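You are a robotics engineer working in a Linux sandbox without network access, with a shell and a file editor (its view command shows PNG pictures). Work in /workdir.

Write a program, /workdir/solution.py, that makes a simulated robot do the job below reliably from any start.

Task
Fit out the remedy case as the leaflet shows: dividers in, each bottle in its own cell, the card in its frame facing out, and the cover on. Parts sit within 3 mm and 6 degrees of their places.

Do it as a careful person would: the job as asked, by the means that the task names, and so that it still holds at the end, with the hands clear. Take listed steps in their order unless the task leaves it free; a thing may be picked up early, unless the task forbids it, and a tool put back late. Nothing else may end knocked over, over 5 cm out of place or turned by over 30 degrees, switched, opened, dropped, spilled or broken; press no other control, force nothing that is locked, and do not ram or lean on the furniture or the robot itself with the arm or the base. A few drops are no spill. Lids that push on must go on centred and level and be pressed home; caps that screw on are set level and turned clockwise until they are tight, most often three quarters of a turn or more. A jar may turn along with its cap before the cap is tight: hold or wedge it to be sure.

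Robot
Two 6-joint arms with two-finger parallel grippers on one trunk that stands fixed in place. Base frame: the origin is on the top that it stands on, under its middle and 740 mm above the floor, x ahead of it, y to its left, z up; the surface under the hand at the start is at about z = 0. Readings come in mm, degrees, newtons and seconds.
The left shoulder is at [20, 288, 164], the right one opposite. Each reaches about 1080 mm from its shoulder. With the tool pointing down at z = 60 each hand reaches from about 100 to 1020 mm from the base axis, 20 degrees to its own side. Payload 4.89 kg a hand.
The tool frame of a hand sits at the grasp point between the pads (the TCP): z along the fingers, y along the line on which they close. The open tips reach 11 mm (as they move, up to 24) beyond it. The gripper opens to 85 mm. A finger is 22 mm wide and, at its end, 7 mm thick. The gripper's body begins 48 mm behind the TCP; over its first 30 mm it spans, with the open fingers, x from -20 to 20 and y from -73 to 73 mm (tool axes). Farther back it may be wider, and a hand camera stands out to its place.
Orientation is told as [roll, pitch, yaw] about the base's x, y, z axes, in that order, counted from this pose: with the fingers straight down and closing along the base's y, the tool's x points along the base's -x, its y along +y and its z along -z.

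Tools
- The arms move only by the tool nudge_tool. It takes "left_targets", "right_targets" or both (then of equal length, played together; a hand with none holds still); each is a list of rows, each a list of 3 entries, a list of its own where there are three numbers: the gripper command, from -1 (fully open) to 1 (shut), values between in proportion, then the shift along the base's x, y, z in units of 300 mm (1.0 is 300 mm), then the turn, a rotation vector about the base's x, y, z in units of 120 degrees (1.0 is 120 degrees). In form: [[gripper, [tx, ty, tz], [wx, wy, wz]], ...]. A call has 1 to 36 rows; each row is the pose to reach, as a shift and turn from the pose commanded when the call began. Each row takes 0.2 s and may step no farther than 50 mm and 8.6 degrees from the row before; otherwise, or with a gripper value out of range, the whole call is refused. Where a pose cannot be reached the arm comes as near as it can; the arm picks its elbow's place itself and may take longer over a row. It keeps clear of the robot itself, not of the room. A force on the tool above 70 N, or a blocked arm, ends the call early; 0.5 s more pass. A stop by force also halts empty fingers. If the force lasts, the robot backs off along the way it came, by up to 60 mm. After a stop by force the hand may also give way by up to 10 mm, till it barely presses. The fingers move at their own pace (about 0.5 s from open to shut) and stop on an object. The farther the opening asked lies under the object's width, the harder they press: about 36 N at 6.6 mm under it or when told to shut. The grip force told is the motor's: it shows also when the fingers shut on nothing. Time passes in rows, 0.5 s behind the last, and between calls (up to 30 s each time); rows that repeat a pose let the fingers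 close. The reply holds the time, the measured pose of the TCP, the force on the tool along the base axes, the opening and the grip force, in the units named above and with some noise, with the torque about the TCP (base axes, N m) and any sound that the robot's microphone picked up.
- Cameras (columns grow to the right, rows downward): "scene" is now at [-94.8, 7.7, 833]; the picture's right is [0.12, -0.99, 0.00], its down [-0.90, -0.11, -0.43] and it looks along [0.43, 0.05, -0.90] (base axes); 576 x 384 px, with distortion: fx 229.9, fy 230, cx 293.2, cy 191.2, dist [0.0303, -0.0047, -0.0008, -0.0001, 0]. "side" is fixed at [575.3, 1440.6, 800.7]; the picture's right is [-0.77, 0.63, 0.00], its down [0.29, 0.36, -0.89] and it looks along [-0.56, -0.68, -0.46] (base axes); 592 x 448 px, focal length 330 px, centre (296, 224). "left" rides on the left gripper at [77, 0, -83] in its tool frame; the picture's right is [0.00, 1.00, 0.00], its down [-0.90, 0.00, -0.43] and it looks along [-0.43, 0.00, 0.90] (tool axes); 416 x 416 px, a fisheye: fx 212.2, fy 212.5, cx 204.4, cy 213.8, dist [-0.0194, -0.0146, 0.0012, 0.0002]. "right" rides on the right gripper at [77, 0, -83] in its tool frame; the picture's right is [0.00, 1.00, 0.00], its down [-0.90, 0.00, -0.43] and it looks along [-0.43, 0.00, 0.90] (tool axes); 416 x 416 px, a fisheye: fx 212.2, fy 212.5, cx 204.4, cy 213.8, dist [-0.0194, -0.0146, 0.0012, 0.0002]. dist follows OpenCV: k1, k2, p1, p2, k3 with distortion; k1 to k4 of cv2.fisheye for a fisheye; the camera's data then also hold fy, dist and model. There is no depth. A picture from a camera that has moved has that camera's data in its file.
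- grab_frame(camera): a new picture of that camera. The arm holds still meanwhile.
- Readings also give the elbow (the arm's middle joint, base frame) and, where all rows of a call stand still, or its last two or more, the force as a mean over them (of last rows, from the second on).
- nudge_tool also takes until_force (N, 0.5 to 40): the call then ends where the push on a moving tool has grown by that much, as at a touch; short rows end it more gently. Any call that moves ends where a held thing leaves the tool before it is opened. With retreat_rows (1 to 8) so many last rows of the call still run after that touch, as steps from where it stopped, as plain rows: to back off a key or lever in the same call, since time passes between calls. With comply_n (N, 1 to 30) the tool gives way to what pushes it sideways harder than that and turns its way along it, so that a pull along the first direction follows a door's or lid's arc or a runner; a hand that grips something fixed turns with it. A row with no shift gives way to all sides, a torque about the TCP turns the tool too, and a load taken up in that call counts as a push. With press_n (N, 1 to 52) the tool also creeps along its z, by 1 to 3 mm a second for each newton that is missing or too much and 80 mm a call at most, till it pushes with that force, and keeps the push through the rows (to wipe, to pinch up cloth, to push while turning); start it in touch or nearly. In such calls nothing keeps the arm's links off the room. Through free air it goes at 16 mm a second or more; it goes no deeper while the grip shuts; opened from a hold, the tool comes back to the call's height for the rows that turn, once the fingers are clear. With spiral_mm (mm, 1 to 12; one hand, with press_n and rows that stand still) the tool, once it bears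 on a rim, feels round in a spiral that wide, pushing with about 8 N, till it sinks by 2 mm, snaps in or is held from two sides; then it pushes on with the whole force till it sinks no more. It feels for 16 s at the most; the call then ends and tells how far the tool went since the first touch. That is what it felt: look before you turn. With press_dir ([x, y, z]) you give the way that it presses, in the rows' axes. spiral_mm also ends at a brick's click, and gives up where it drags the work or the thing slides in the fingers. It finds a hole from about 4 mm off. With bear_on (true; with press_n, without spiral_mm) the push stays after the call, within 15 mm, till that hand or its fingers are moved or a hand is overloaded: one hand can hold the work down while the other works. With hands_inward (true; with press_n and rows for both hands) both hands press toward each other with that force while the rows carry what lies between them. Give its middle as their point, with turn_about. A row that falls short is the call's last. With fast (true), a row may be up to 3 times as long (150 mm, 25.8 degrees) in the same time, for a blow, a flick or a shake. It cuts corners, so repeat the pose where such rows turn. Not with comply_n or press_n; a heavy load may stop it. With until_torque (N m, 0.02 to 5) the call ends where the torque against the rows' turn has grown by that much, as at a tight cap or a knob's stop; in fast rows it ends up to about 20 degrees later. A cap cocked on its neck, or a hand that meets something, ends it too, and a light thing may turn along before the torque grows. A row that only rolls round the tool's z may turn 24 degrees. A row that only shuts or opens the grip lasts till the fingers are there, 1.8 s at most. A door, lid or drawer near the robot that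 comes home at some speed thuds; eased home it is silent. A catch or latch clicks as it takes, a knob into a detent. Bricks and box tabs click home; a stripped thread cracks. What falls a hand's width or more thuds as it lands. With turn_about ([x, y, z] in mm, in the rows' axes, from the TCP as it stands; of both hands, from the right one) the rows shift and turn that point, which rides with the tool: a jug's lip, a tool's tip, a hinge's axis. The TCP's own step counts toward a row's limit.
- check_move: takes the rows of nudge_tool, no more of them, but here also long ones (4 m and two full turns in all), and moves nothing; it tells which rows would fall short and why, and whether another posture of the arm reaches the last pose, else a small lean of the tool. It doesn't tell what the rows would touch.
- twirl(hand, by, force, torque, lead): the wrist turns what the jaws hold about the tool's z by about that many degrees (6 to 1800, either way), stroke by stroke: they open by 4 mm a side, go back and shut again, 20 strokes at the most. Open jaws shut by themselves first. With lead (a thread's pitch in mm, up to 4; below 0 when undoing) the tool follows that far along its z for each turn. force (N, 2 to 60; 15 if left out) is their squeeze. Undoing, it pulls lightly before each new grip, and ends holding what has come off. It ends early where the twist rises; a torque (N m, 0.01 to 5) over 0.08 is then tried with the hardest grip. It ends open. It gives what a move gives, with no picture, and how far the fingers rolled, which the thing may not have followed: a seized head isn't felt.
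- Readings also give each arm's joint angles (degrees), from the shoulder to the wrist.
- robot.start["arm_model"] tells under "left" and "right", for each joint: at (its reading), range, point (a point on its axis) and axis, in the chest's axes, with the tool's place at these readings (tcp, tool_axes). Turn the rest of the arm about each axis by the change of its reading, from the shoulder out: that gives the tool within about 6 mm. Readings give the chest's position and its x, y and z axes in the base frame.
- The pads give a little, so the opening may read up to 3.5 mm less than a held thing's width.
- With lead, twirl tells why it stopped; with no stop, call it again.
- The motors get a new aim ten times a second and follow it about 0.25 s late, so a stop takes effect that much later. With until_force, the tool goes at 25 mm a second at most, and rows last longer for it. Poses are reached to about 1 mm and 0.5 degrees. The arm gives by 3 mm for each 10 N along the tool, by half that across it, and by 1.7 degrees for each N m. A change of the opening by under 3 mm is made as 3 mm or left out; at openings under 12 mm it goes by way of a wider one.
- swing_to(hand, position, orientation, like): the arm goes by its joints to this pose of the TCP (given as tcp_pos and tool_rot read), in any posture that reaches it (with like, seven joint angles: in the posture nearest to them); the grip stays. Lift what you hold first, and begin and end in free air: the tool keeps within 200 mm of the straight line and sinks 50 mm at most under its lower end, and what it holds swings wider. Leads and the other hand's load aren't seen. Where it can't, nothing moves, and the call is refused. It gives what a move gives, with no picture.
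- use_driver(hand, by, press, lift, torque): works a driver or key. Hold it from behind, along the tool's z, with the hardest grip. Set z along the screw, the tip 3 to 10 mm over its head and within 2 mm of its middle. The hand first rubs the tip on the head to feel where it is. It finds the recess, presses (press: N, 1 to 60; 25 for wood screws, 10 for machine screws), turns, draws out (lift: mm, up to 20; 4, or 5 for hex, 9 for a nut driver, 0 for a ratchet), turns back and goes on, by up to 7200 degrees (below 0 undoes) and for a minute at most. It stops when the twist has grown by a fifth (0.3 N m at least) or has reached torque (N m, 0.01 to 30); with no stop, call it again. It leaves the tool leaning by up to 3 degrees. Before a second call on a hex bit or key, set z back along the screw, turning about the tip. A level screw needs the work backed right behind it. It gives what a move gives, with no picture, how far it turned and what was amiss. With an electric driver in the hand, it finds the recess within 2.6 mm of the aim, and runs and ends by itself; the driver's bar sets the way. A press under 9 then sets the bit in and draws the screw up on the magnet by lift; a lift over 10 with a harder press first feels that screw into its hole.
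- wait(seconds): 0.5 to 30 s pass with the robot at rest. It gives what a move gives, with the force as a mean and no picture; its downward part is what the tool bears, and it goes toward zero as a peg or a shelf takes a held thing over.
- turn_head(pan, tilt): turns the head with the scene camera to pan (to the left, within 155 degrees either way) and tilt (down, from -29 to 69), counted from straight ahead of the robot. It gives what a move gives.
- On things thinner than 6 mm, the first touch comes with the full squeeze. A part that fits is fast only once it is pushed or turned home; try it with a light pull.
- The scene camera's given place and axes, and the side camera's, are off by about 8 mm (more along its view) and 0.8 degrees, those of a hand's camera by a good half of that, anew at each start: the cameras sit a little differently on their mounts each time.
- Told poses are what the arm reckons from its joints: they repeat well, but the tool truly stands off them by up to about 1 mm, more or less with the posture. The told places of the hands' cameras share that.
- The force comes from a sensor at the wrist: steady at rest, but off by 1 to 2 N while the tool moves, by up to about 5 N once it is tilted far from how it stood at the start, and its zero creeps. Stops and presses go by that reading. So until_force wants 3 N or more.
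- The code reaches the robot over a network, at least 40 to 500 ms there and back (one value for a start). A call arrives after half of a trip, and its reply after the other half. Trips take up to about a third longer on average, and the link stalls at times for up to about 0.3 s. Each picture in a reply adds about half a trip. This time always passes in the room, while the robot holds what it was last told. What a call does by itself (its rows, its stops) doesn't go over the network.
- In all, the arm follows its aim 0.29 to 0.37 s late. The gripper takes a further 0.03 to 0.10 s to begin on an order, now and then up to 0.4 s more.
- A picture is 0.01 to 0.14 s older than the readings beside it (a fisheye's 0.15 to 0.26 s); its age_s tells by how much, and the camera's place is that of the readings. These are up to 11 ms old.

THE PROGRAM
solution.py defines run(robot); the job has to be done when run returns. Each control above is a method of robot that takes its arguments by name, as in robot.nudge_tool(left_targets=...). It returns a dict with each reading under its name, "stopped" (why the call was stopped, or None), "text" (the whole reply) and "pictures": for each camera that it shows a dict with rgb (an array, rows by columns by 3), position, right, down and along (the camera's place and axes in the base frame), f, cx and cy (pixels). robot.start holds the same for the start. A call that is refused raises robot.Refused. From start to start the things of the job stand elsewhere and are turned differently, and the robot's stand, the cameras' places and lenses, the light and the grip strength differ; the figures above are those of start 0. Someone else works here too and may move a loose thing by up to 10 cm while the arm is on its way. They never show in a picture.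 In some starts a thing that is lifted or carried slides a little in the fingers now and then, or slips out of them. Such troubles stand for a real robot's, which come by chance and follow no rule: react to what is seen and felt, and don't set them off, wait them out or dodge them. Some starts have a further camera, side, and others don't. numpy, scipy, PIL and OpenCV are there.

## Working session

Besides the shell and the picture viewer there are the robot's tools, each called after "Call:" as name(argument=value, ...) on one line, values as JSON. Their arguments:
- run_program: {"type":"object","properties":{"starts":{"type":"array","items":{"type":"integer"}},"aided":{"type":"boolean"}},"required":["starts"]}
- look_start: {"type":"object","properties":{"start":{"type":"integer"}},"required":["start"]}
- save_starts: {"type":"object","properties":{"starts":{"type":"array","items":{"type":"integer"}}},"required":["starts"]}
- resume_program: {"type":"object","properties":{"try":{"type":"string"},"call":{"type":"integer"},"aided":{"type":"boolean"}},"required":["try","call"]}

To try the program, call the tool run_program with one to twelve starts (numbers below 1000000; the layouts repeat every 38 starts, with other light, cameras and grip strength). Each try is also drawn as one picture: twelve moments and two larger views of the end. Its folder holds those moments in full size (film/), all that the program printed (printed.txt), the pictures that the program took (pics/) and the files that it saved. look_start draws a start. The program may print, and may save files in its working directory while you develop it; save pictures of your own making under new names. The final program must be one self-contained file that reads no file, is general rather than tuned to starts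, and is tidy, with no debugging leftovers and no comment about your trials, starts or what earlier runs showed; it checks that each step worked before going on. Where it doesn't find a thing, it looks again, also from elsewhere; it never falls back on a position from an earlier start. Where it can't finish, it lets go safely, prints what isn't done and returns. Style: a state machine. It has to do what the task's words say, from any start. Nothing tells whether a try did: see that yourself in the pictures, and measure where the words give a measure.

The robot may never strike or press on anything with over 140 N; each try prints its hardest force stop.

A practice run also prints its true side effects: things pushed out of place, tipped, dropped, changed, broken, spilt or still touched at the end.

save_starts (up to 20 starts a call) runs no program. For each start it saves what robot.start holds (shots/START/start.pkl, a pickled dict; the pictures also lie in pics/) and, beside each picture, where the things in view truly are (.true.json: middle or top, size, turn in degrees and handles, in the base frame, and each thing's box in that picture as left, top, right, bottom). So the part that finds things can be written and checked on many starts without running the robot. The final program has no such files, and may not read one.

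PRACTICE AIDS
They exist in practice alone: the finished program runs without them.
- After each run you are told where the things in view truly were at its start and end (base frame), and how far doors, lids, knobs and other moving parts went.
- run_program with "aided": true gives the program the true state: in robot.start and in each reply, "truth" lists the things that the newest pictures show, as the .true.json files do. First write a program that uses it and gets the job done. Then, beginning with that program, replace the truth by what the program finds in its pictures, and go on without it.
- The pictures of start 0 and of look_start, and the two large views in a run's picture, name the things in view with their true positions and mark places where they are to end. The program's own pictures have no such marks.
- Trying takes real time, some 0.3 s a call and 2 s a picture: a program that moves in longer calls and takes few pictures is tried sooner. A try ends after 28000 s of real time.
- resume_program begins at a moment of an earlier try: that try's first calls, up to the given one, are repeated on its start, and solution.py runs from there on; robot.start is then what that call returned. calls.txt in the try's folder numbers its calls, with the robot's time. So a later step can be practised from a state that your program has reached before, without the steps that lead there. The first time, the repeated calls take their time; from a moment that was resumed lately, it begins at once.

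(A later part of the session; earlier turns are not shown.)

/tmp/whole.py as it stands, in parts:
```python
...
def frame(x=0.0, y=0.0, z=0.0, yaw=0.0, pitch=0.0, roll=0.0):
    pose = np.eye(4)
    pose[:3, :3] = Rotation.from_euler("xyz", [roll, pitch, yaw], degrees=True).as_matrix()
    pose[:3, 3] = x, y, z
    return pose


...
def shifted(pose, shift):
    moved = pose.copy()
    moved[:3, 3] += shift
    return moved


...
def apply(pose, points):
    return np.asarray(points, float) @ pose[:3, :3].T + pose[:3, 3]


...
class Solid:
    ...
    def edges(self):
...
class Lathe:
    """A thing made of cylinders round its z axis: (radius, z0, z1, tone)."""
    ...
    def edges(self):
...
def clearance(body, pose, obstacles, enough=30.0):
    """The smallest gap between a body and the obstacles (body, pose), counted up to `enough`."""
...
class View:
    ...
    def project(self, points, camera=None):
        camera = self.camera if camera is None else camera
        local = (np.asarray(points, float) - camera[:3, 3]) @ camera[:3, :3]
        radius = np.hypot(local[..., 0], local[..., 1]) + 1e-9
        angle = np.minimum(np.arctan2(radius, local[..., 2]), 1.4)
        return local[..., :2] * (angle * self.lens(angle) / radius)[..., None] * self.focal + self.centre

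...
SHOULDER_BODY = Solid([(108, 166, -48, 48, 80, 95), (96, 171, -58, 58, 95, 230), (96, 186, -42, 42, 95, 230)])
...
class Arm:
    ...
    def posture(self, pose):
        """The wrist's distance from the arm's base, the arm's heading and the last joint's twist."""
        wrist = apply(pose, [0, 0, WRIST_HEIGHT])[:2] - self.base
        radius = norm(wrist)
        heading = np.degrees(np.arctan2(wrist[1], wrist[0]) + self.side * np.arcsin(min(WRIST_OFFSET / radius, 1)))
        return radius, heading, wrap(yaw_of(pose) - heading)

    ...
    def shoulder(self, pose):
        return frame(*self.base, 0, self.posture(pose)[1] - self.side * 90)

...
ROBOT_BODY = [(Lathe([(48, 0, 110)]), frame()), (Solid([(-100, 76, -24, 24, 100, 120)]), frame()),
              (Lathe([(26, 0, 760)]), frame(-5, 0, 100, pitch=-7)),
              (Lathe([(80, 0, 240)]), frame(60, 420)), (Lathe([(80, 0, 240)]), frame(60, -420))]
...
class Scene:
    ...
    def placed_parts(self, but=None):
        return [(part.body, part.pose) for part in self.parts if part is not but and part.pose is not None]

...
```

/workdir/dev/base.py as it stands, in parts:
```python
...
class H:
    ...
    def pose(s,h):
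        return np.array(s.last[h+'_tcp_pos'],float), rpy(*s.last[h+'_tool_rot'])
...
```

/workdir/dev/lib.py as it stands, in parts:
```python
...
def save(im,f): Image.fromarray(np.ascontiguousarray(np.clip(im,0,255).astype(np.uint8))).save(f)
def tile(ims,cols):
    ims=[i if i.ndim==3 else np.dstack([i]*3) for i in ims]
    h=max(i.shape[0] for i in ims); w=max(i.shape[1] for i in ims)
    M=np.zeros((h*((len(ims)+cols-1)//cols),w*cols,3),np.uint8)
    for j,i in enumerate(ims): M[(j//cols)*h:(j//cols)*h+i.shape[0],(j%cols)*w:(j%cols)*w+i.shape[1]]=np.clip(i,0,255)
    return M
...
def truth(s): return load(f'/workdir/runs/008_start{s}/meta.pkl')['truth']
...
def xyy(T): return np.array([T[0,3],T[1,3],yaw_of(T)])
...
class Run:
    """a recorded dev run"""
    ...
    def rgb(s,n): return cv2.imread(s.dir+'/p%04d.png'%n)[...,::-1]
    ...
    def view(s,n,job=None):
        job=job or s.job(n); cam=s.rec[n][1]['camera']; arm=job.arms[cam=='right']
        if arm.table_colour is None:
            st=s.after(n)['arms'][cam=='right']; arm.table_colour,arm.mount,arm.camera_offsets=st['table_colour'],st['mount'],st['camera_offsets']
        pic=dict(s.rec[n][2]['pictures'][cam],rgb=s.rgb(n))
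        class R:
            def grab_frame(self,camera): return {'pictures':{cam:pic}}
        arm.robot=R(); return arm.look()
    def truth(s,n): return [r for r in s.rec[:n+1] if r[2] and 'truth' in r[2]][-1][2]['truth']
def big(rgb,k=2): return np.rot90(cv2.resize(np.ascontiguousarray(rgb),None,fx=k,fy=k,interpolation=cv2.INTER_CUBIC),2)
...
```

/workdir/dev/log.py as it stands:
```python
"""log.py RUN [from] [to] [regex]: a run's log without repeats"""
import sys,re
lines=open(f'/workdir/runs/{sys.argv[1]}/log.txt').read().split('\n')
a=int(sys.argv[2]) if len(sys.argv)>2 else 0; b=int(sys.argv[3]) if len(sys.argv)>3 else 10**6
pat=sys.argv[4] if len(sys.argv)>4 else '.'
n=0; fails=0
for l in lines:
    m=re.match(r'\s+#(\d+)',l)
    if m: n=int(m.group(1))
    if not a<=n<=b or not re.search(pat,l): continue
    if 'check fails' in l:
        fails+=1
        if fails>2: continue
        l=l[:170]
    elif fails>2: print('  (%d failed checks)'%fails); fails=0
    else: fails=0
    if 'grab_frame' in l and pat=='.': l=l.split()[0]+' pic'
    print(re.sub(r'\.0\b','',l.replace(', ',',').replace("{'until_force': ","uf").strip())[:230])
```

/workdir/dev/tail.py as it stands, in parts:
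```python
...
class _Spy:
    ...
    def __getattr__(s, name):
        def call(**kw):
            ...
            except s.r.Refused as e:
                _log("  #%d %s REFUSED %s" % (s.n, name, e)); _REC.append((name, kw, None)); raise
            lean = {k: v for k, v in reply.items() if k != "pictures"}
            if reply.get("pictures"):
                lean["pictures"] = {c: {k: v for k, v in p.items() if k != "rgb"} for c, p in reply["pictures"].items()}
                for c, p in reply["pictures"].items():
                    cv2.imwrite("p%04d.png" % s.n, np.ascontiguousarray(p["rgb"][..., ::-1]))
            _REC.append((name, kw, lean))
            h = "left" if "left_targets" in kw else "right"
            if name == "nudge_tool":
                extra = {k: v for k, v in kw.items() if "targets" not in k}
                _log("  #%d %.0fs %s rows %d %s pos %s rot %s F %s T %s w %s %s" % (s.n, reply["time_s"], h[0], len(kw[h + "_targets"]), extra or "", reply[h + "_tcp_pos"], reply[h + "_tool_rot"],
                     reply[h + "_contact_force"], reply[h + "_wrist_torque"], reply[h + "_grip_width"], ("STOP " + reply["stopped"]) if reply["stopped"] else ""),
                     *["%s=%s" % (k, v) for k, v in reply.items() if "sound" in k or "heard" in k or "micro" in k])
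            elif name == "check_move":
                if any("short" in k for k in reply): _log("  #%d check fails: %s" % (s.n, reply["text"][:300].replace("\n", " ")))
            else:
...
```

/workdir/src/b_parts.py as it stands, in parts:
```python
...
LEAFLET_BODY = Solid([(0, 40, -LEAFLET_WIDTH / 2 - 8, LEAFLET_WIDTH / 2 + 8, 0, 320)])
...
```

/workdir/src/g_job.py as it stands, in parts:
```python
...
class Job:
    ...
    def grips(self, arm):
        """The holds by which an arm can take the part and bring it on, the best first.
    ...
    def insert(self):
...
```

```bash
cd /workdir/dev; cat > /tmp/t.py <<'E'
import sys; sys.path.insert(0,'/workdir/dev')
from lib import *
r=Run('026_start20')
save(tile([big(r.rgb(n),1.3) for n in (693,697,703,707,764,768)],3),'/workdir/v/a.png')
for n in (693,697,703,707,731,764,768,780):
    for t in r.truth(n):
        if 'cover' in t['name'] or 'remedy' in t['name']: print(n,t['name'],t['centre'],t['yaw'],t['tilt'])
print(r.rec[773][2]['text'])
E
python3 /tmp/t.py; python3 log.py 026_start20 800 850 | cut -c1-200
```

```text
693 walnut remedy case [157.0, 139.0, 24.0] -16.0 0
697 walnut remedy case [157.0, 139.0, 24.0] -16.0 0
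703 walnut remedy case [157.0, 139.0, 24.0] -16.0 0
707 walnut remedy case [157.0, 139.0, 24.0] -16.0 0
731 walnut remedy case [157.0, 139.0, 24.0] -16.0 0
764 walnut remedy case [157.0, 139.0, 24.0] -16.0 0
768 walnut remedy case [157.0, 139.0, 24.0] -16.0 0
780 walnut remedy case [157.0, 139.0, 24.0] -16.0 0
time_s: 1618.1
left_tcp_pos: [166.6, 817.9, 599.7]
left_tool_rot: [0.2, 0.0, 93.8]
left_contact_force: [-0.5, 0.4, -0.3]
left_wrist_torque: [-0.06, -0.07, 0.0]
left_grip_width: 37.5
left_grip_force: 0.0
left_joint angles: [-93.9, -1.3, 0.0, 51.1, 49.8, 90.2, 0.0]
left_elbow: [67.9, 411.1, 588.9]
right_tcp_pos: [496.0, 140.7, 139.7]
right_tool_rot: [0.0, 0.1, 55.8]
right_contact_force: [-1.4, 0.6, -2.5]
right_wrist_torque: [-0.07, -0.22, 0.02]
right_grip_width: 25.2
right_grip_force: 25.8
right_joint angles: [41.3, 33.0, 0.0, 77.7, 110.6, 90.0, -14.5]
right_elbow: [229.1, -261.9, 521.1]
right joints allow a turn about the tool's z of: [190.0, -160.0]
chest position: [-0.0, -0.3, 163.9]
chest axes: [[1.0, 0.0, 0.0], [0.0, 1.0, 0.0], [0.0, 0.0, 1.0]]
stopped in row 31 (right hand): the force on the tool changed by as much as was asked; the commanded pose now lies on the row's line, as far along as the tool got
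#800 pic
#802 1660s r rows 7  pos [330.2,-80.1,330.2] rot [0.1,10.1,0.1] F [-1.8,1.2,0.3] T [-0.17,-0.23,0.09] w 44.8
#803 pic
fit see_case q 0.67 n 2986 at [157.6,143.2,0,0,0,-16.2] moved [0.4,-0.3,0,0,0,-0]
fit find_cover q 0.73 n 2005 at [483,110.4,0,0,0,54.1] moved [1,-0.6,0,0,0,3.1]
fit find_cover q 0.73 n 2011 at [483,110.4,0,0,0,54.1] moved [0.9,-0.7,0,0,0,-2.9]
fit find_cover q 0.73 n 2010 at [483,110.4,0,0,0,54.1] moved [1,-0.7,0,0,0,0.1]
fit find_cover q 0.24 n 1698 at [168.2,130.1,45,0,0,163.9] moved [6.5,4,0,0,0,1.9]
fit find_cover q 0.23 n 1712 at [168.5,129.8,45,0,0,163.6] moved [5.9,4.5,0,0,0,4.6]
fit find_cover q 0.19 n 1674 at [174.3,132.6,45,0,0,155] moved [1.4,-0.1,0,0,0,-1]
cpu 9.8
CHOOSE
APPROACH cover
#805 1675s l rows 19  pos [166.4,818,600.5] rot [0.1,-0.2,94.1] F [-0.2,0.6,-1] T [-0.08,-0.04,0.02] w 37.5
#807 1679s r rows 11  pos [482.8,110.7,160.2] rot [0.1,-0.1,54.2] F [-1.7,0.6,0] T [-0.09,-0.25,0.02] w 44.8
#808 1680s r rows 3  pos [482.8,110.6,160.2] rot [0.1,-0.1,54.2] F [-1.8,0.8,-0.1] T [-0.12,-0.26,0.03] w 48.7
#809 pic
fit find_cover q 0.56 n 169 at [483.2,110.5,0,0,0,54.4] moved [1.4,0.7,0,0,0,3.4]
fit find_cover q 0.56 n 169 at [483.2,110.5,0,0,0,54.4] moved [1.5,0.5,0,0,0,-2.6]
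fit find_cover q 0.56 n 169 at [483.1,110.5,0,0,0,54.4] moved [1.4,0.6,0,0,0,0.4]
GRASP cover
#810 1683s r rows 2  pos [483.1,110.5,136.2] rot [0.2,-0.1,54.2] F [-1.3,0.7,0.6] T [-0.09,-0.18,0.04] w 48.7
#811 1685s r rows 7 uf6} pos [483.1,110.3,106.4] rot [-0.1,0.1,54.6] F [-1.6,0.1,0.8] T [0,-0.24,0.05] w 48.7
#812 1687s r rows 3  pos [482.9,110.2,106.6] rot [-0.2,0.2,54.6] F [-1.2,0.1,0.8] T [0.08,-0.12,-0.07] w 25.5
#813 pic
fit see_hold q 0.48 n 148 at [483.2,109.4,0,-0.2,0.2,54.5] moved [-0.1,-0.3,0,-0,0,-0.1]
CARRY cover
#814 1690s r rows 10  pos [483.2,110.2,236.4] rot [-0.2,0.1,54.6] F [-1.9,0.5,-3.1] T [-0.07,-0.29,0.02] w 25.5
#816 1694s r rows 13  pos [273.1,110.3,236.8] rot [-0.4,0.1,-15.7] F [-1.3,0.4,-2.5] T [-0.03,-0.19,0.03] w 25.5
#817 pic
fit see_case q 0.74 n 211 at [158.6,142.6,0,0,0,-16] moved [1,-0.3,0,0,0,0.3]
INSERT cover
#818 1697s r rows 4  pos [159.1,142.6,231.6] rot [-0.2,-0.1,-16.1] F [-0.9,0.1,-2.4] T [-0.01,-0.13,0.01] w 25.5
#819 1701s r rows 14 uf5} pos [159,143.3,169.1] rot [-0.1,-0.1,-16.1] F [-1.5,0.2,-2.7] T [-0.03,-0.21,0.03] w 25.5
#820 1705s r rows 19 uf18} pos [159.1,143.3,154.6] rot [0.1,-0.1,-13.4] F [-0.7,0.2,-0.8] T [0.01,-0.16,0.06] w 25.5 STOP stopped in row 17 (right hand): the force on the tool changed by as much as wa
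#821 pic
held hawthorn spray [19.9,-2.9,-99.6] tilt 0
fit see_hold q 0.48 n 147 at [158.4,142.5,48,0,0,-14.2] moved [-0.6,-0.7,0,0,0,-0.7]
fit see_hold q 0.49 n 148 at [158.4,142.6,48,0,0,-14.2] moved [-0.6,-0.7,0,0,0,-0.7]
#822 1707s r rows 3  pos [166.5,148,163.6] rot [-2.3,2,-15] F [-1.9,0.3,-2.6] T [-0.05,-0.29,0.03] w 25.5
#823 1716s r rows 36 uf15} pos [157.2,142.8,150.1] rot [-0.4,0.4,-14.9] F [-0.9,1.8,-3.1] T [0.05,-0.26,0.11] w 25.5
#824 1718s r rows 9 uf15} pos [157.8,142.5,148.2] rot [-0.1,-0.1,-15.1] F [-2.6,-0.2,-2.1] T [-0.07,-0.19,0.04] w 25.5
#825 1722s r rows 12 uf20} pos [158,142.8,146.2] rot [0.1,-0.3,-15.1] F [-1.1,-1,0.7] T [0.04,-0.27,0.23] w 25.5 STOP stopped in row 12 (right hand): the force on the tool changed by as much as was as
RELEASE cover
#826 1724s r rows 3  pos [158,142.8,146.2] rot [0.1,-0.3,-15.1] F [-1.4,0,0.4] T [0.02,-0.19,0.03] w 44.8
#827 1726s r rows 4  pos [157.8,142.7,180.3] rot [0.1,-0.3,-15.1] F [-1.3,0.7,0.4] T [-0.09,-0.19,0.01] w 44.8
CHECK cover
#828 1727s r rows 3  pos [157.8,142.7,180.4] rot [0.1,-0.3,-15.1] F [-1.6,-0.1,0] T [0.01,-0.22,0.01] w 0
#829 1729s r rows 2  pos [157.9,142.5,178.4] rot [0.1,-0.3,-15.1] F [-2,0.3,0.3] T [-0.03,-0.28,0.03] w 0
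#830 1732s r rows 14 uf25} pos [157.8,142.5,168] rot [0.2,-0.2,-15.1] F [-2.7,-4,20] T [-0.19,-0.07,0.05] w 0
#831 1734s r rows 2  pos [158.1,142.7,181.9] rot [0.1,-0.3,-15.1] F [-1.7,0.6,-0.2] T [-0.08,-0.25,0.02] w 0
CHOOSE
FINISH cover
#833 1739s r rows 20  pos [450.2,-285.5,600.1] rot [-0.2,-0.2,0.1] F [-1.7,1.1,0.5] T [-0.15,-0.23,0.03] w 0
```

View /workdir/v/a.png

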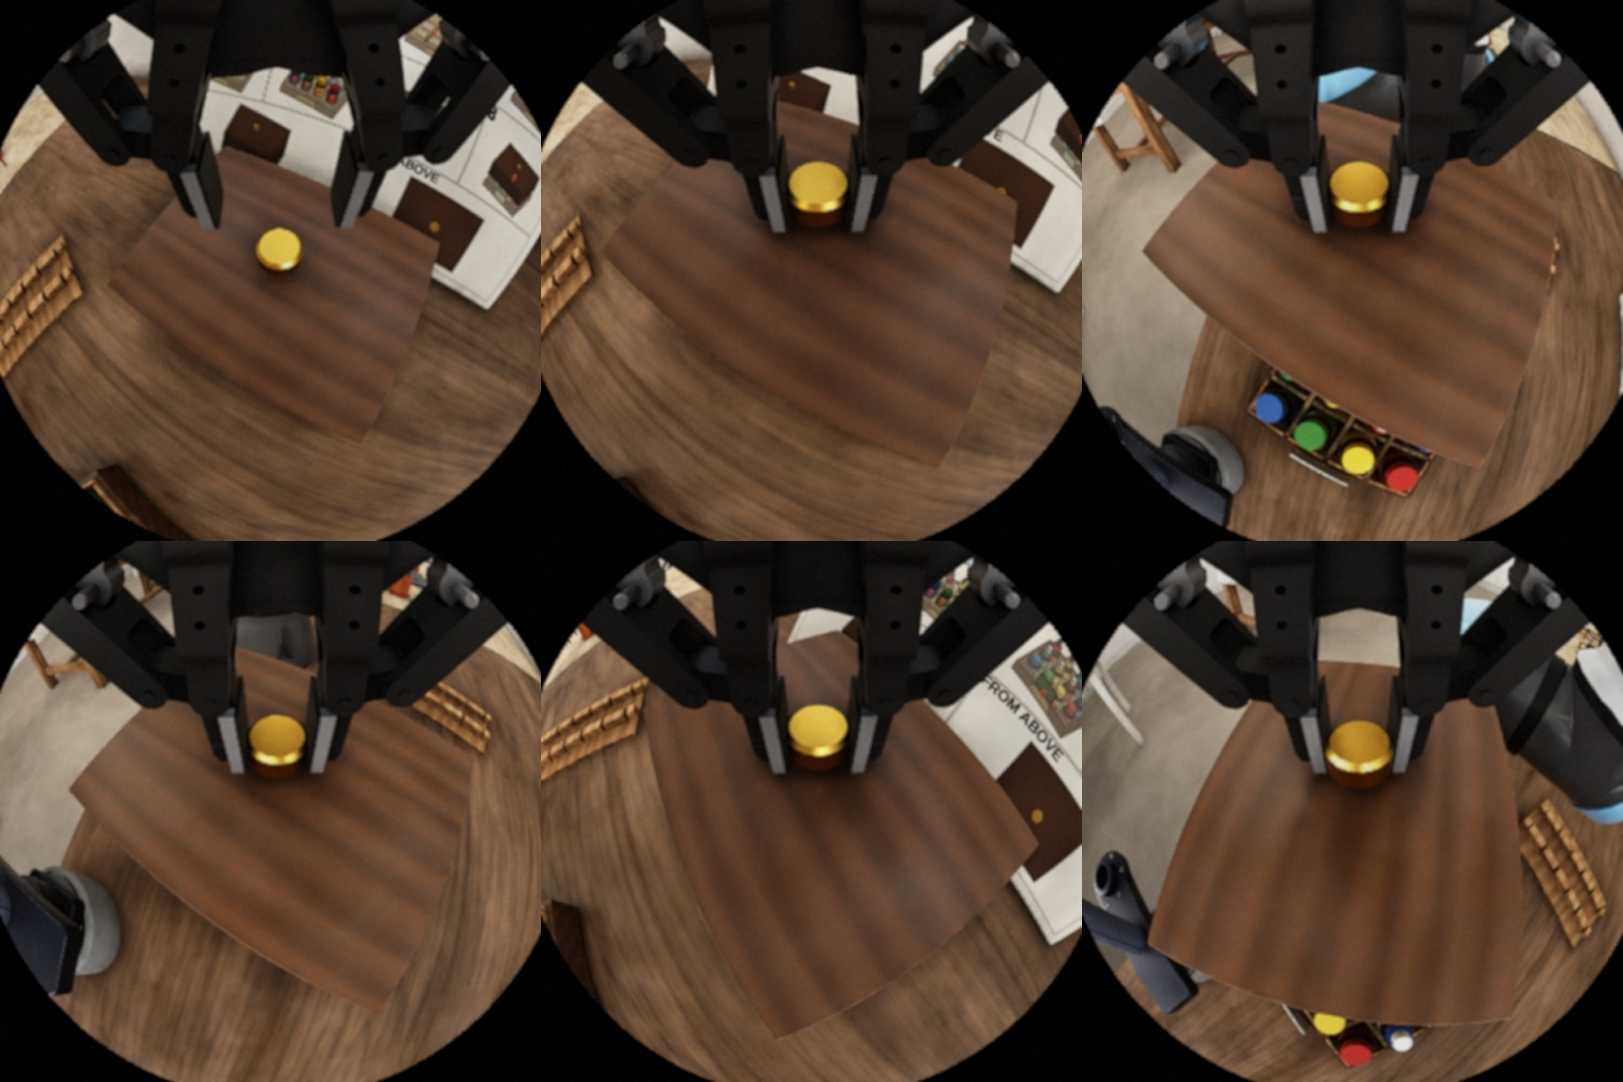

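```bash
cd /workdir/dev; cat > t51.py <<'E'
from lib import *
r=Run('026_start20')
def rows(n,side):
    name,kw,rep=r.rec[n]; prev=[x for x in r.rec[:n] if x[2] and 'left_tcp_pos' in x[2]][-1][2]
    ro,pi,ya=prev[side+'_tool_rot']; P=frame(*prev[side+'_tcp_pos'],ya,pi,ro); out=[]
    for g,t,w in kw[side+'_targets']:
        Q=shifted(P,np.array(t)*300); Q[:3,:3]=Rotation.from_rotvec(np.radians(np.array(w)*120)).as_matrix()@P[:3,:3]; out.append(Q)
    return out
for n in (702,767):
    job=r.job(n); arm=job.arms[1]; o=job.arms[0]
    print(n,o.posture(o.aim))
    for Q in rows(n,'right'):
        C=Q@inv(job.hold); b=job.scene.cover.body
        print(xyy(C),round(C[2,3]),[round(clearance(b,C,[ob],150)) for ob in ROBOT_BODY+[(SHOULDER_BODY,o.shoulder(o.aim)),(LEAFLET_BODY,job.scene.leaflet)]], round(clearance(b,C,job.scene.placed_parts(job.scene.cover),150)))
E
python3 t51.py; ls ../runs/026_start20/film | head -20
```

```text
702 (np.float64(412.3286586026225), np.float64(130.00989136017455), np.float64(-0.30989136017456076))
[495.45 138.89  90.07] 130 [150, 150, 150, 150, 150, 150, 74] 150
[461.32 157.4   97.45] 130 [150, 150, 150, 150, 150, 150, 94] 146
[426.47 173.87 104.83] 130 [150, 150, 150, 150, 150, 150, 116] 110
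[391.04 188.27 112.2 ] 130 [150, 150, 150, 150, 150, 150, 139] 76
[355.13 200.59 119.58] 130 [150, 150, 150, 150, 150, 150, 150] 46
[318.87 210.83 126.96] 130 [150, 150, 150, 147, 150, 150, 150] 24
[282.38 218.97 134.34] 130 [150, 150, 150, 123, 150, 137, 150] 19
[245.78 225.03 141.72] 130 [150, 150, 150, 91, 150, 105, 150] 19
[209.18 229.01 149.1 ] 130 [150, 150, 150, 51, 150, 95, 150] 19
[172.7  230.95 156.48] 130 [150, 150, 150, 19, 150, 114, 150] 19
[136.46 230.86 163.86] 130 [139, 142, 150, 12, 150, 134, 150] 19
[136.46 230.86 163.86] 130 [139, 142, 150, 12, 150, 134, 150] 19
[136.46 230.86 163.86] 130 [139, 142, 150, 12, 150, 134, 150] 19
767 (np.float64(412.46857192246597), np.float64(93.87329561973934), np.float64(-0.07329561973932641))
[494.36 139.51  86.75] 130 [150, 150, 150, 150, 150, 150, 70] 150
[494.44 159.42  93.75] 130 [150, 150, 150, 150, 150, 150, 70] 150
[491.73 177.04 100.75] 130 [150, 150, 150, 150, 150, 150, 63] 150
[482.12 192.35 107.75] 130 [150, 150, 150, 150, 150, 150, 64] 150
[464.   205.34 114.75] 130 [150, 150, 150, 150, 150, 150, 73] 147
[435.89 215.98 121.75] 130 [150, 150, 150, 150, 150, 144, 93] 120
[397.09 224.28 128.75] 130 [150, 150, 150, 150, 150, 122, 123] 86
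[372.41 227.26 132.25] 130 [150, 150, 150, 150, 150, 105, 144] 67
[347.73 230.24 135.75] 130 [150, 150, 150, 150, 150, 85, 150] 49
[318.27 232.05 139.24] 130 [150, 150, 150, 142, 150, 59, 150] 32
[288.81 233.87 142.74] 130 [150, 150, 150, 119, 150, 32, 150] 20
[255.45 234.53 146.24] 130 [150, 150, 150, 89, 150, 23, 150] 19
[222.09 235.2  149.74] 130 [150, 150, 150, 57, 150, 22, 150] 19
[186.02 234.72 153.24] 130 [150, 150, 150, 26, 150, 33, 150] 19
[149.95 234.25 156.74] 130 [150, 149, 150, 6, 150, 53, 150] 19
[112.61 232.66 160.24] 130 [136, 135, 150, 6, 150, 70, 150] 19
[ 75.26 231.07 163.74] 130 [123, 125, 145, 23, 150, 81, 150] 19
[ 75.26 231.07 163.74] 130 [123, 125, 145, 23, 150, 81, 150] 19
[ 75.26 231.07 163.74] 130 [123, 125, 145, 23, 150, 81, 150] 19
00_0s.png
01_42s.png
02_120s.png
03_184s.png
04_268s.png
05_422s.png
06_583s.png
07_901s.png
08_1053s.png
09_1234s.png
10_1521s.png
11_1739s.png
```

```bash
cd /workdir/dev; cat > /tmp/t.py <<'E'
import sys; sys.path.insert(0,'/workdir/dev')
from lib import *
r=Run('026_start20')
ims=[]
for n in (703,768):
    job=r.job(n); v=r.view(n,job); o=job.arms[0]; print(o.base,job.arms[1].base)
    k=2.2; im=cv2.resize(np.clip(v.rgb*1.3,0,255).astype(np.uint8),None,fx=k,fy=k,interpolation=cv2.INTER_CUBIC)
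    for b,P,c in [(Lathe([(80,0,130),(80,130,240)]),frame(60,420),(0,255,0)),(SHOULDER_BODY,o.shoulder(o.aim),(255,0,0)),(job.scene.cover.body,job.arm.pose@inv(job.hold),(0,255,255))]:
        for p in v.project(apply(P,b.edges[0])): cv2.circle(im,tuple(np.round((p+.5)*k).astype(int)),1,c,-1)
    ims.append(np.rot90(im,2))
save(tile(ims,2),'/workdir/v/a.png')
E
python3 /tmp/t.py
```

```text
[ 60.  419.7] [  60.  -420.3]
[ 60.  419.7] [  60.  -420.3]
```

View /workdir/v/a.png

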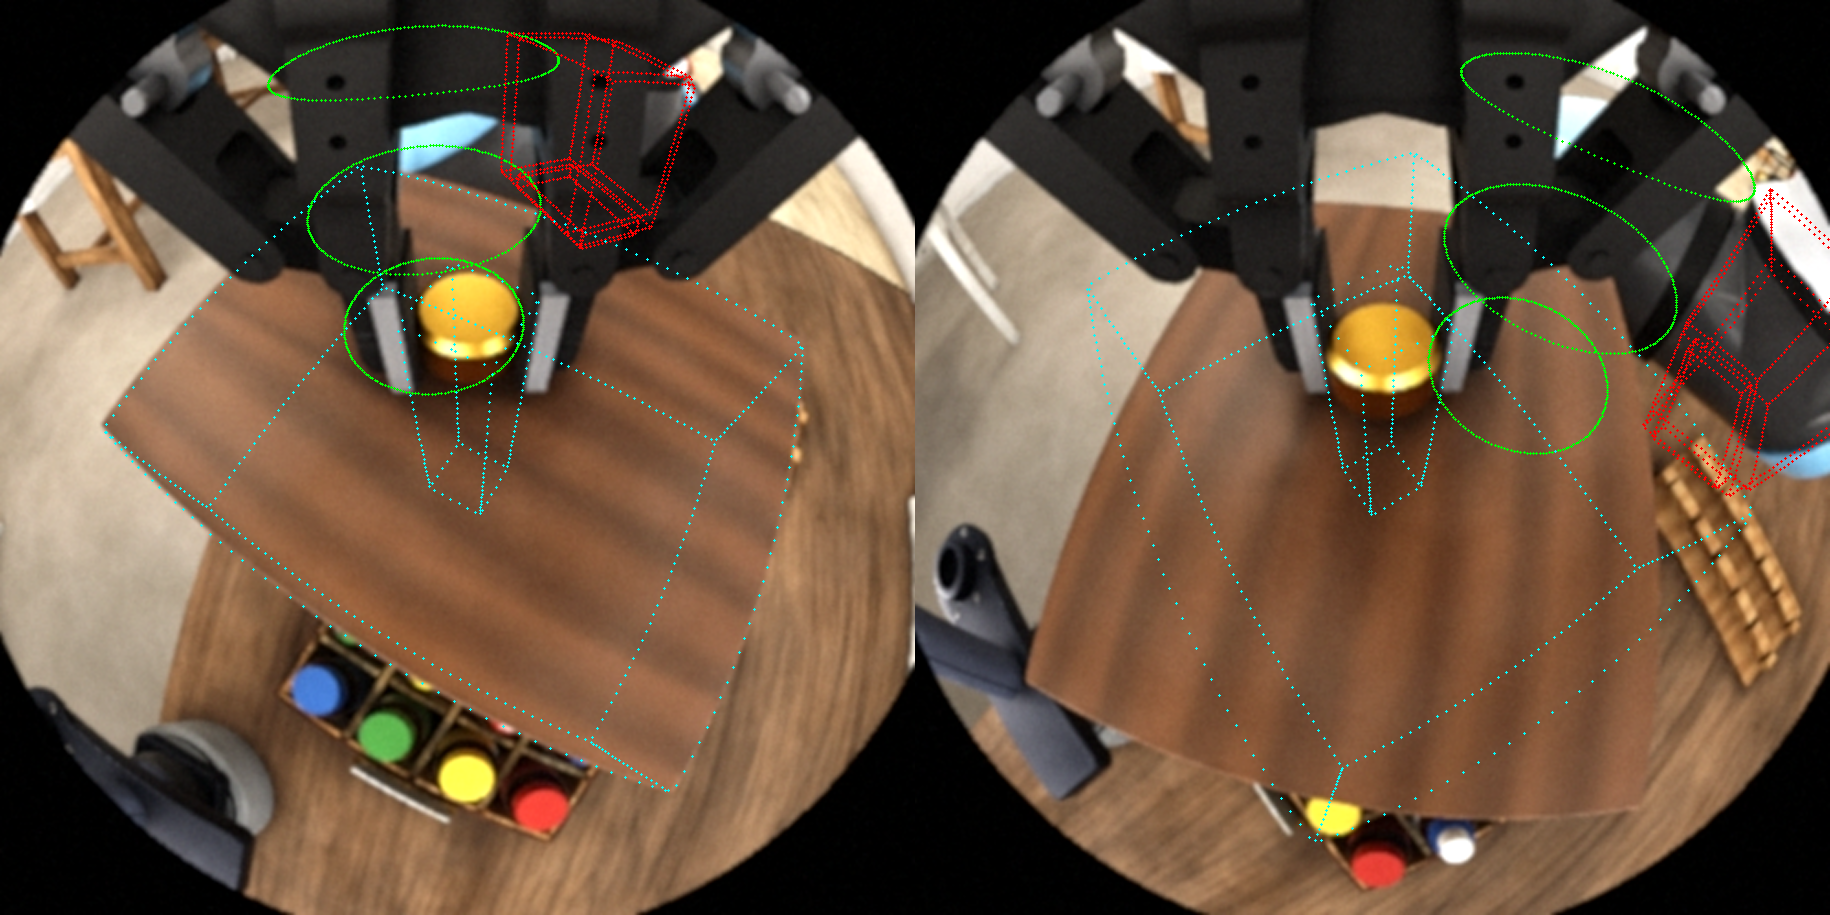

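View /workdir/runs/026_start20/film/10_1521s.png

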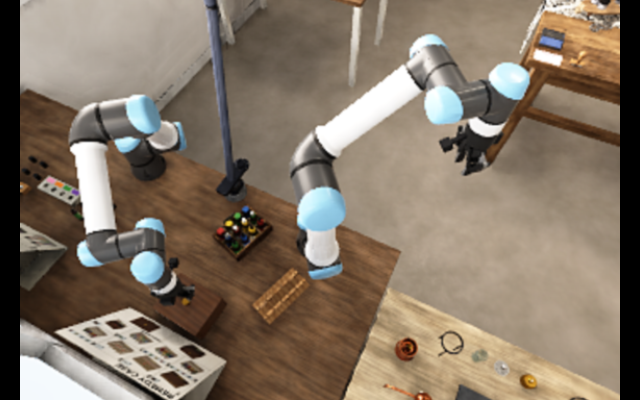

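```bash
cd /workdir; ls runs | grep -E "_start(23|16|24|20)$"; for r in $(ls runs | grep -E "^0(1[5-9]|2).*_start23$"); do echo $r; grep -A8 "^APPROACH card" runs/$r/log.txt | head -12 | cut -c1-200; done; cat > /tmp/t.py <<'E'
import sys; sys.path.insert(0,'/workdir/dev')
from lib import *
r=Run('026_start23')
job=r.job(696); job.part=job.scene.card; job.is_direct=True
print(xyy(job.scene.card.pose), xyy(job.scene.case))
for arm in job.arms:
    for cost,hold,poses in job.grips(arm): print(arm.name,round(cost,1),Rotation.from_matrix(hold[:3,:3]).as_euler('xyz',degrees=True).round(),np.round(arm.posture(poses[0])),np.round(arm.posture(poses[-1])),len(poses))
for n in range(696,720): print(n,len(r.rec[n][1].get('left_targets',[])),r.rec[n][2]['text'][:260].replace('\n',' ') if r.rec[n][2] else None)
E
python3 /tmp/t.py
```

```text
008_start16
008_start20
008_start23
008_start24
025_start16
025_start20
025_start23
025_start24
026_start16
026_start20
026_start23
026_start24
025_start23
026_start23
APPROACH card
  #695 1430s r rows 18  pos [449.6, -286.2, 600.5] rot [0.1, -0.1, -0.1] F [0.7, 0.6, 0.8] T [-0.09, 0.09, -0.01] w 34.0 
  #696 check fails: left hand would fall short: row 16, 17, 18, 19 (row 16: the arm would meet the robot's body; short by 31.0 mm and 2.0 degrees; another posture of the arm reaches the last pose)
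  #697 check fails: left hand would fall short: row 16, 17 (row 16: the arm would meet the robot's body; short by 31.0 mm and 2.0 degrees; no clear posture reaches the last pose from here; it does wit
  #698 check fails: left hand would fall short: row 16, 17, 18, 19 (row 16: the arm would meet the robot's body; short by 24.0 mm and 2.0 degrees; another posture of the arm reaches the last pose)
  #699 check fails: left hand would fall short: row 16, 17 (row 16: the arm would meet the robot's body; short by 24.0 mm and 2.0 degrees; no clear posture reaches the last pose from here; it does wit
  #700 check fails: left hand would fall short: row 15, 16, 17, 18, 19 (row 15: the arm would meet the robot's body; short by 17.0 mm and 1.0 degrees; another posture of the arm reaches the last pose)
  #701 check fails: left hand would fall short: row 15, 16, 17 (row 15: the arm would meet the robot's body; short by 17.0 mm and 1.0 degrees; no clear posture reaches the last pose from here; it does
  #702 check fails: left hand would fall short: row 16, 17, 18, 19 (row 16: the arm would meet the robot's body; short by 21.0 mm and 1.0 degrees; another posture of the arm reaches the last pose)
--
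APPROACH card
  #747 1486s r rows 13  pos [449.9, -286.1, 600.1] rot [-0.3, 0.0, 0.1] F [0.4, 0.4, 0.5] T [-0.07, 0.06, 0.01] w 34.0 
[ 199.98  455.78 -121.07] [279.58 159.54  92.56]
left 6.2 [  0.  24. 180.] [232.  68.  -9.] [472. -34. -54.] 13
left 7.0 [  0.  31. 180.] [257.  67.  -8.] [495. -36. -51.] 13
left 7.9 [  0.  38. 180.] [281.  66.  -7.] [516. -39. -49.] 13
696 30 left hand would fall short: row 16, 17, 18, 19 (row 16: the arm would meet the robot's body; short by 31.0 mm and 2.0 degrees; another posture of the arm reaches the last pose)
697 17 left hand would fall short: row 16, 17 (row 16: the arm would meet the robot's body; short by 31.0 mm and 2.0 degrees; no clear posture reaches the last pose from here; it does with the tool turned by [-4.0, 14.0, -4.0] degrees about the base axes)
698 30 left hand would fall short: row 16, 17, 18, 19 (row 16: the arm would meet the robot's body; short by 24.0 mm and 2.0 degrees; another posture of the arm reaches the last pose)
699 17 left hand would fall short: row 16, 17 (row 16: the arm would meet the robot's body; short by 24.0 mm and 2.0 degrees; no clear posture reaches the last pose from here; it does with the tool turned by [-4.0, 14.0, -4.0] degrees about the base axes)
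700 30 left hand would fall short: row 15, 16, 17, 18, 19 (row 15: the arm would meet the robot's body; short by 17.0 mm and 1.0 degrees; another posture of the arm reaches the last pose)
701 17 left hand would fall short: row 15, 16, 17 (row 15: the arm would meet the robot's body; short by 17.0 mm and 1.0 degrees; no clear posture reaches the last pose from here; it does with the tool turned by [-4.0, 14.0, -4.0] degrees about the base axes)
702 30 left hand would fall short: row 16, 17, 18, 19 (row 16: the arm would meet the robot's body; short by 21.0 mm and 1.0 degrees; another posture of the arm reaches the last pose)
703 17 left hand would fall short: row 16, 17 (row 16: the arm would meet the robot's body; short by 21.0 mm and 1.0 degrees; no clear posture reaches the last pose from here; it does with the tool turned by [-4.0, 14.0, -4.0] degrees about the base axes)
704 30 left hand would fall short: row 16, 17, 18, 19 (row 16: the arm would meet the robot's body; short by 28.0 mm and 2.0 degrees; another posture of the arm reaches the last pose)
705 17 left hand would fall short: row 16, 17 (row 16: the arm would meet the robot's body; short by 28.0 mm and 2.0 degrees; no clear posture reaches the last pose from here; it does with the tool turned by [-4.0, 13.0, -5.0] degrees about the base axes)
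706 30 left hand would fall short: row 16, 17, 18, 19 (row 16: the arm would meet the robot's body; short by 21.0 mm and 2.0 degrees; another posture of the arm reaches the last pose)
707 17 left hand would fall short: row 16, 17 (row 16: the arm would meet the robot's body; short by 21.0 mm and 2.0 degrees; no clear posture reaches the last pose from here; it does with the tool turned by [-4.0, 13.0, -5.0] degrees about the base axes)
708 30 left hand would fall short: row 15, 16, 17, 18, 19 (row 15: the arm would meet the robot's body; short by 10.0 mm and 1.0 degrees; another posture of the arm reaches the last pose)
709 17 left hand would fall short: row 15, 16, 17 (row 15: the arm would meet the robot's body; short by 10.0 mm and 1.0 degrees; no clear posture reaches the last pose from here; it does with the tool turned by [-4.0, 13.0, -5.0] degrees about the base axes)
710 30 left hand would fall short: row 16, 17, 18, 19 (row 16: the arm would meet the robot's body; short by 19.0 mm and 1.0 degrees; another posture of the arm reaches the last pose)
711 17 left hand would fall short: row 16, 17 (row 16: the arm would meet the robot's body; short by 19.0 mm and 1.0 degrees; no clear posture reaches the last pose from here; it does with the tool turned by [-4.0, 13.0, -5.0] degrees about the base axes)
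712 30 left hand would fall short: row 16, 17, 18, 19 (row 16: the arm would meet the robot's body; short by 24.0 mm and 2.0 degrees; another posture of the arm reaches the last pose)
713 17 left hand would fall short: row 16, 17 (row 16: the arm would meet the robot's body; short by 24.0 mm and 2.0 degrees; no clear posture reaches the last pose from here; it does with the tool turned by [-5.0, 13.0, -7.0] degrees about the base axes)
714 30 left hand would fall short: row 16, 17, 18, 19 (row 16: the arm would meet the robot's body; short by 18.0 mm and 2.0 degrees; another posture of the arm reaches the last pose)
715 17 left hand would fall short: row 16, 17 (row 16: the arm would meet the robot's body; short by 18.0 mm and 2.0 degrees; no clear posture reaches the last pose from here; it does with the tool turned by [-5.0, 13.0, -7.0] degrees about the base axes)
716 30 left hand would fall short: row 15, 16, 17, 18, 19 (row 15: the arm would meet the robot's body; short by 4.0 mm and 0.0 degrees; another posture of the arm reaches the last pose)
717 17 left hand would fall short: row 15, 16, 17 (row 15: the arm would meet the robot's body; short by 4.0 mm and 0.0 degrees; no clear posture reaches the last pose from here; it does with the tool turned by [-5.0, 13.0, -7.0] degrees about the base axes)
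718 30 left hand would fall short: row 16, 17, 18, 19 (row 16: the arm would meet the robot's body; short by 16.0 mm and 1.0 degrees; another posture of the arm reaches the last pose)
719 17 left hand would fall short: row 16, 17 (row 16: the arm would meet the robot's body; short by 16.0 mm and 1.0 degrees; no clear posture reaches the last pose from here; it does with the tool turned by [-5.0, 13.0, -7.0] degrees about the base axes)
```

```bash
cd /workdir; python3 dev/log.py 026_start2 642 715 | cut -c1-200 | head -90
```

```text
#642 pic
fit see_case q 0.79 n 706 at [318.5,157.9,0,0,0,-87] moved [0.1,-0.2,0,0,0,0]
fit offset_in_case q 0.95 n 60 at [273.3,176.9,8,0,0,-87] moved [-0.1,0.6,0,0,0,0]
CHOOSE
APPROACH yellow pill bottle
#644 1293s r rows 9  pos [66.9,65.1,159.6] rot [0.1,-0.2,74.6] F [0.2,0.1,0] T [-0.04,0.04,0] w 38.3
#645 1294s r rows 3  pos [66.9,65.1,159.6] rot [0.1,-0.2,74.6] F [0.1,0.1,0.1] T [-0.03,0.03,0.01] w 42.5
#646 pic
fit see_bottle q 0.67 n 67 at [66.8,65.3,0,0,0,0] moved [-0.3,-0.8,0,0,0,0]
GRASP yellow pill bottle
#647 1297s r rows 4  pos [67.2,65.6,101] rot [0.1,0.1,75] F [-0.3,-0.3,0.4] T [0.03,-0.06,0.01] w 42.5
#648 1300s r rows 6 uf6} pos [66.8,65.6,78.2] rot [0.1,0.1,75] F [0.2,-0.3,0.4] T [0.02,0.03,-0.01] w 42.5
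#649 1301s r rows 3  pos [66.8,65.6,78.5] rot [0.1,0.1,75] F [0.3,-0.5,1.2] T [0.01,0.04,-0.01] w 26.5
#650 pic
fit see_hold q 0.14 n 97 at [66.5,65.2,0,0.1,0.1,75] moved [-0.3,0,0,0,0,0]
CARRY yellow pill bottle
#651 1305s r rows 10  pos [66.8,65.4,208.6] rot [0.1,0.1,75] F [-0.1,-0.3,-0.5] T [0.02,-0.01,-0.01] w 26.5
#653 1308s r rows 9  pos [275.8,133.9,208.7] rot [0.2,0.3,47.9] F [0,-0.1,0] T [-0.01,0,0] w 0 STOP stopped in row 9 (right hand): the held thing left the tool; the commanded pose is now the measured 
RECOVER yellow pill bottle
#654 1310s r rows 3  pos [275.8,133.9,208.6] rot [0.2,0.3,48] F [0,0.1,0.1] T [-0.03,0.01,0] w 41.9
#655 1312s r rows 2  pos [275.8,133.9,208.6] rot [0.2,0.3,48] F [-0.2,0,0] T [-0.03,-0.02,0] w 41.9
CHOOSE
SEARCH yellow pill bottle
#657 1317s r rows 18  pos [450.2,-286,599.7] rot [0.2,0.1,0.1] F [-0.6,0,-0.1] T [-0.03,-0.07,-0.02] w 41.9
#659 1323s l rows 25  pos [330.1,280,329.7] rot [0.3,10.1,0.2] F [0.8,-0.8,0.1] T [0.1,0.12,0] w 16.7
#660 pic
#662 1327s l rows 7  pos [470.3,280.2,299.7] rot [0.2,0.2,0.1] F [-0.4,-1,0.9] T [0.12,-0.06,0.02] w 16.7
#663 pic
#665 1330s l rows 9  pos [469.8,60,299.9] rot [-0.1,-0.1,-0.3] F [-0.9,-0.2,-0.1] T [0.01,-0.12,0.03] w 16.7
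#666 pic
#668 1334s l rows 7  pos [330.7,59.9,330.3] rot [0.1,10.2,0] F [-0.1,-1.2,-0.2] T [0.16,0,-0.02] w 16.7
#669 pic
#671 1338s l rows 13  pos [449.7,286.2,599.6] rot [-0.1,0.1,0.1] F [0.5,-1,-0.7] T [0.13,0.09,0.01] w 16.7
#673 1342s r rows 11  pos [330.1,-329.7,330.5] rot [0.1,10,0.1] F [0.3,-0.4,-0.1] T [0.07,0.07,-0.01] w 41.9
#674 pic
#676 1346s r rows 7  pos [470.3,-330.2,300.3] rot [0,-0.1,0] F [-0.1,-0.2,-0.4] T [0,0,-0.01] w 41.9
#677 pic
#679 1349s r rows 9  pos [469.7,-130.1,300.2] rot [0,-0.1,0] F [0.2,-0.3,-0.1] T [0.03,0.04,-0.01] w 41.9
#680 pic
#682 1353s r rows 7  pos [330.5,-130.6,329.9] rot [0,9.9,0] F [0.1,-0.8,0.1] T [0.11,0.04,-0.02] w 41.9
#683 pic
fit see_case q 0.54 n 4303 at [318.1,157,0,0,0,-87.5] moved [0.8,-0.4,0,0,0,-0.5]
fit see_case q 0.54 n 4304 at [318.1,157,0,0,0,-87.5] moved [0,-0,0,0,0,0]
fit see_case q 0.55 n 4302 at [318.1,157,0,0,0,-87.5] moved [0.5,0.6,0,0,0,-0.5]
fit see_case q 0.41 n 4629 at [296.9,134,0,0,0,2.6] moved [-0.6,1.6,0,0,0,-0.4]
fit see_case q 0.24 n 3286 at [258.7,375.5,0,0,0,-166.8] moved [2.2,4.1,0,0,0,1.2]
cpu 25.4
CHOOSE
SEARCH yellow pill bottle
#685 1382s r rows 12  pos [450.1,-286.1,599.7] rot [0,0.1,0] F [-0.3,0.2,-0.2] T [-0.05,-0.03,0.01] w 41.9
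#687 1385s l rows 11  pos [330.4,329.8,329.6] rot [0,9.7,0.1] F [-0.6,-0.3,0.7] T [0.03,-0.07,0] w 16.7
#688 pic
#690 1389s l rows 7  pos [470.4,329.8,299.6] rot [-0.2,0.1,0.1] F [-0.7,-0.7,0.5] T [0.09,-0.07,0.02] w 16.7
#691 pic
#693 1392s l rows 9  pos [469.8,109.7,300.3] rot [-0.2,0.1,0.1] F [-0.9,-0.6,0] T [0.08,-0.1,0.02] w 16.7
#694 pic
#696 1396s l rows 7  pos [330.3,110.4,329.9] rot [-0.1,9.8,0.1] F [0.4,-0.9,-0.1] T [0.11,0.08,0] w 16.7
#697 pic
#699 1400s l rows 12  pos [450.3,285.9,599.8] rot [0.1,-0.1,0] F [-0.8,-1.5,-0.2] T [0.2,-0.09,0.03] w 16.7
#701 1404s r rows 11  pos [330,-280.1,330] rot [0.1,9.8,0] F [0,-0.5,-0.1] T [0.08,0.01,-0.03] w 41.9
#702 pic
#704 1407s r rows 7  pos [470.3,-280,300] rot [-0.2,0.2,0] F [0,-0.5,-0.1] T [0.04,0,-0.01] w 41.9
#705 pic
#707 1411s r rows 9  pos [469.5,-79.9,299.7] rot [-0.1,0.3,0] F [0.3,-0.4,0] T [0.03,0.03,0] w 41.9
#708 pic
#710 1415s r rows 7  pos [329.8,-79.6,330.1] rot [-0.1,9.9,0] F [0.3,-0.5,-0.2] T [0.07,0.06,-0.03] w 41.9
#711 pic
fit see_case q 0.53 n 4435 at [317.9,157.3,0,0,0,-87.6] moved [-0.3,-0.2,0,0,0,-0.1]
fit see_case q 0.53 n 4433 at [317.9,157.3,0,0,0,-87.6] moved [-0,0,0,0,0,0]
fit see_case q 0.53 n 4438 at [317.9,157.3,0,0,0,-87.6] moved [0.3,0.4,0,0,0,-0.6]
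fit see_case q 0.42 n 4627 at [296.8,134.5,0,0,0,-177.8] moved [0.5,-1.9,0,0,0,-0.8]
fit see_case q 0.26 n 3541 at [257.8,379.3,0,0,0,-166.7] moved [0.8,5.7,0,0,0,1.3]
cpu 22.7
CHOOSE
APPROACH yellow pill bottle
#713 1441s r rows 11  pos [237.3,113.5,159.6] rot [0.1,0.1,60] F [0.1,-0.1,0] T [0.01,0.01,0.01] w 41.9
#714 1443s r rows 3  pos [237.4,113.4,159.7] rot [0.1,0,60] F [0.3,-0.3,-0.1] T [0.03,0.02,0] w 41.9
#715 pic
fit see_bottle q 0.38 n 71 at [247.8,117.5,0,0,0,0] moved [0.9,0.8,0,0,0,0]
CHOOSE
APPROACH yellow pill bottle
```

```bash
cd /workdir; python3 dev/log.py 026_start2 715 773 | cut -c1-200 | head -40; cat > /tmp/t.py <<'E'
import sys; sys.path.insert(0,'/workdir/dev')
from lib import *
r=Run('026_start2')
ns=[n for n in range(712,773) if r.rec[n][0]=='grab_frame'][:2]
save(tile([big(r.rgb(n),1.8) for n in [646,650]+ns],2),'/workdir/v/a.png')
for n in ns: print([(t['name'],t['centre'],t['tilt']) for t in r.truth(n) if 'pill' in t['name']])
E
python3 /tmp/t.py
```

```text
#715 pic
fit see_bottle q 0.38 n 71 at [247.8,117.5,0,0,0,0] moved [0.9,0.8,0,0,0,0]
CHOOSE
APPROACH yellow pill bottle
#717 1447s r rows 6  pos [247.6,117.6,159.8] rot [0.1,0,74.8] F [-0.4,0.1,-0.1] T [-0.04,-0.05,0] w 41.9
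#718 1449s r rows 3  pos [247.5,117.6,159.9] rot [0.1,0,74.8] F [-0.4,0,-0.1] T [-0.04,-0.06,0] w 41.9
#719 pic
fit see_bottle q 0.46 n 67 at [245.5,117.3,0,0,0,0] moved [1,1.1,0,0,0,0]
GRASP yellow pill bottle
#720 1452s r rows 4  pos [245.9,117.9,103.3] rot [-0.1,0,74.8] F [-0.3,-1,5.1] T [-0.02,-0.11,-0.02] w 41.9
#721 1453s r rows 6 uf6} pos [245.9,117.6,103.1] rot [-0.7,-0.3,74.8] F [-0.3,-0.7,2.5] T [-0.01,0,0.01] w 41.9 STOP stopped in row 3 (right hand): the force on the tool changed by as much as was aske
#722 1454s r rows 3  pos [245.8,116.8,159.9] rot [-0.2,0.1,75.3] F [0,-0.2,-0.5] T [0.01,0.02,-0.01] w 41.9
CHOOSE
APPROACH yellow pill bottle
#724 1457s r rows 4  pos [245.4,117.7,159.8] rot [0.2,-0.3,74.8] F [0,0.1,-0.5] T [-0.03,0.01,0] w 41.9
#725 1459s r rows 3  pos [245.4,117.7,159.7] rot [0.1,-0.3,74.8] F [0,-0.2,-0.5] T [0,0,0] w 41.9
#726 pic
fit see_bottle q 0.39 n 70 at [245.7,117.3,0,0,0,75] moved [1,-1.2,0,0,0,0]
GRASP yellow pill bottle
#727 1462s r rows 4  pos [246.1,117.8,102.9] rot [0,-0.2,74.7] F [-0.1,-1.1,6.4] T [-0.04,-0.13,-0.02] w 42.5
#728 1463s r rows 6 uf6} pos [246.1,117.3,102.8] rot [-0.2,-0.2,74.7] F [-0.3,-0.8,3.6] T [-0.03,-0.06,-0.02] w 41.9 STOP stopped in row 3 (right hand): the force on the tool changed by as much as was
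#729 1465s r rows 3  pos [245.7,117.4,159.6] rot [0.2,0,74.7] F [0.3,0,-0.6] T [-0.01,0.05,-0.01] w 41.9
CHOOSE
APPROACH yellow pill bottle
#731 1468s r rows 4  pos [245.7,117.4,159.4] rot [0.2,0,75.2] F [0.3,0.2,-0.4] T [-0.03,0.05,-0.01] w 41.9
#732 1469s r rows 3  pos [245.7,117.4,159.4] rot [0.2,0,75.2] F [0.4,-0.1,-0.4] T [0.02,0.07,-0.01] w 41.9
#733 pic
fit see_bottle q 0.42 n 65 at [245.5,117.1,0,0,0,75] moved [0.8,-0.8,0,0,0,0]
GRASP yellow pill bottle
#734 1472s r rows 4  pos [245.3,117.2,103.1] rot [-0.1,0,75.2] F [0.3,-1.2,6] T [-0.02,-0.08,-0.03] w 42.5
#735 1473s r rows 6 uf6} pos [245.8,117.5,103] rot [-0.2,0,75.2] F [-0.3,-0.8,3.9] T [-0.01,-0.08,-0.01] w 41.9 STOP stopped in row 3 (right hand): the force on the tool changed by as much as was aske
#736 1475s r rows 3  pos [244.9,117.2,159.1] rot [0.2,0.3,75.2] F [0.3,-0.2,-0.3] T [0.03,0.05,-0.01] w 41.9
CHOOSE
APPROACH yellow pill bottle
#738 1478s r rows 4  pos [245.8,117.4,160.2] rot [-0.1,0,75.2] F [0.3,-0.1,-0.4] T [0.02,0.05,0] w 41.9
#739 1480s r rows 3  pos [245.8,117.4,160.2] rot [-0.1,0,75.2] F [0.4,-0.2,-0.5] T [0.03,0.06,-0.01] w 41.9
#740 pic
fit see_bottle q 0.38 n 67 at [245.2,117.5,0,0,0,75] moved [1.3,-0.6,0,0,0,0]
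GRASP yellow pill bottle
#741 1482s r rows 4  pos [245.7,117.8,102.9] rot [-0.3,-0.1,75.1] F [-0.7,-0.8,4.4] T [-0.06,-0.12,-0.03] w 41.9
[('skullcap pill bottle', [272.0, 221.0, 43.0], 0), ('fennel pill bottle', [273.0, 177.0, 43.0], 0)]
[('skullcap pill bottle', [272.0, 221.0, 43.0], 0), ('fennel pill bottle', [273.0, 177.0, 43.0], 0)]
```

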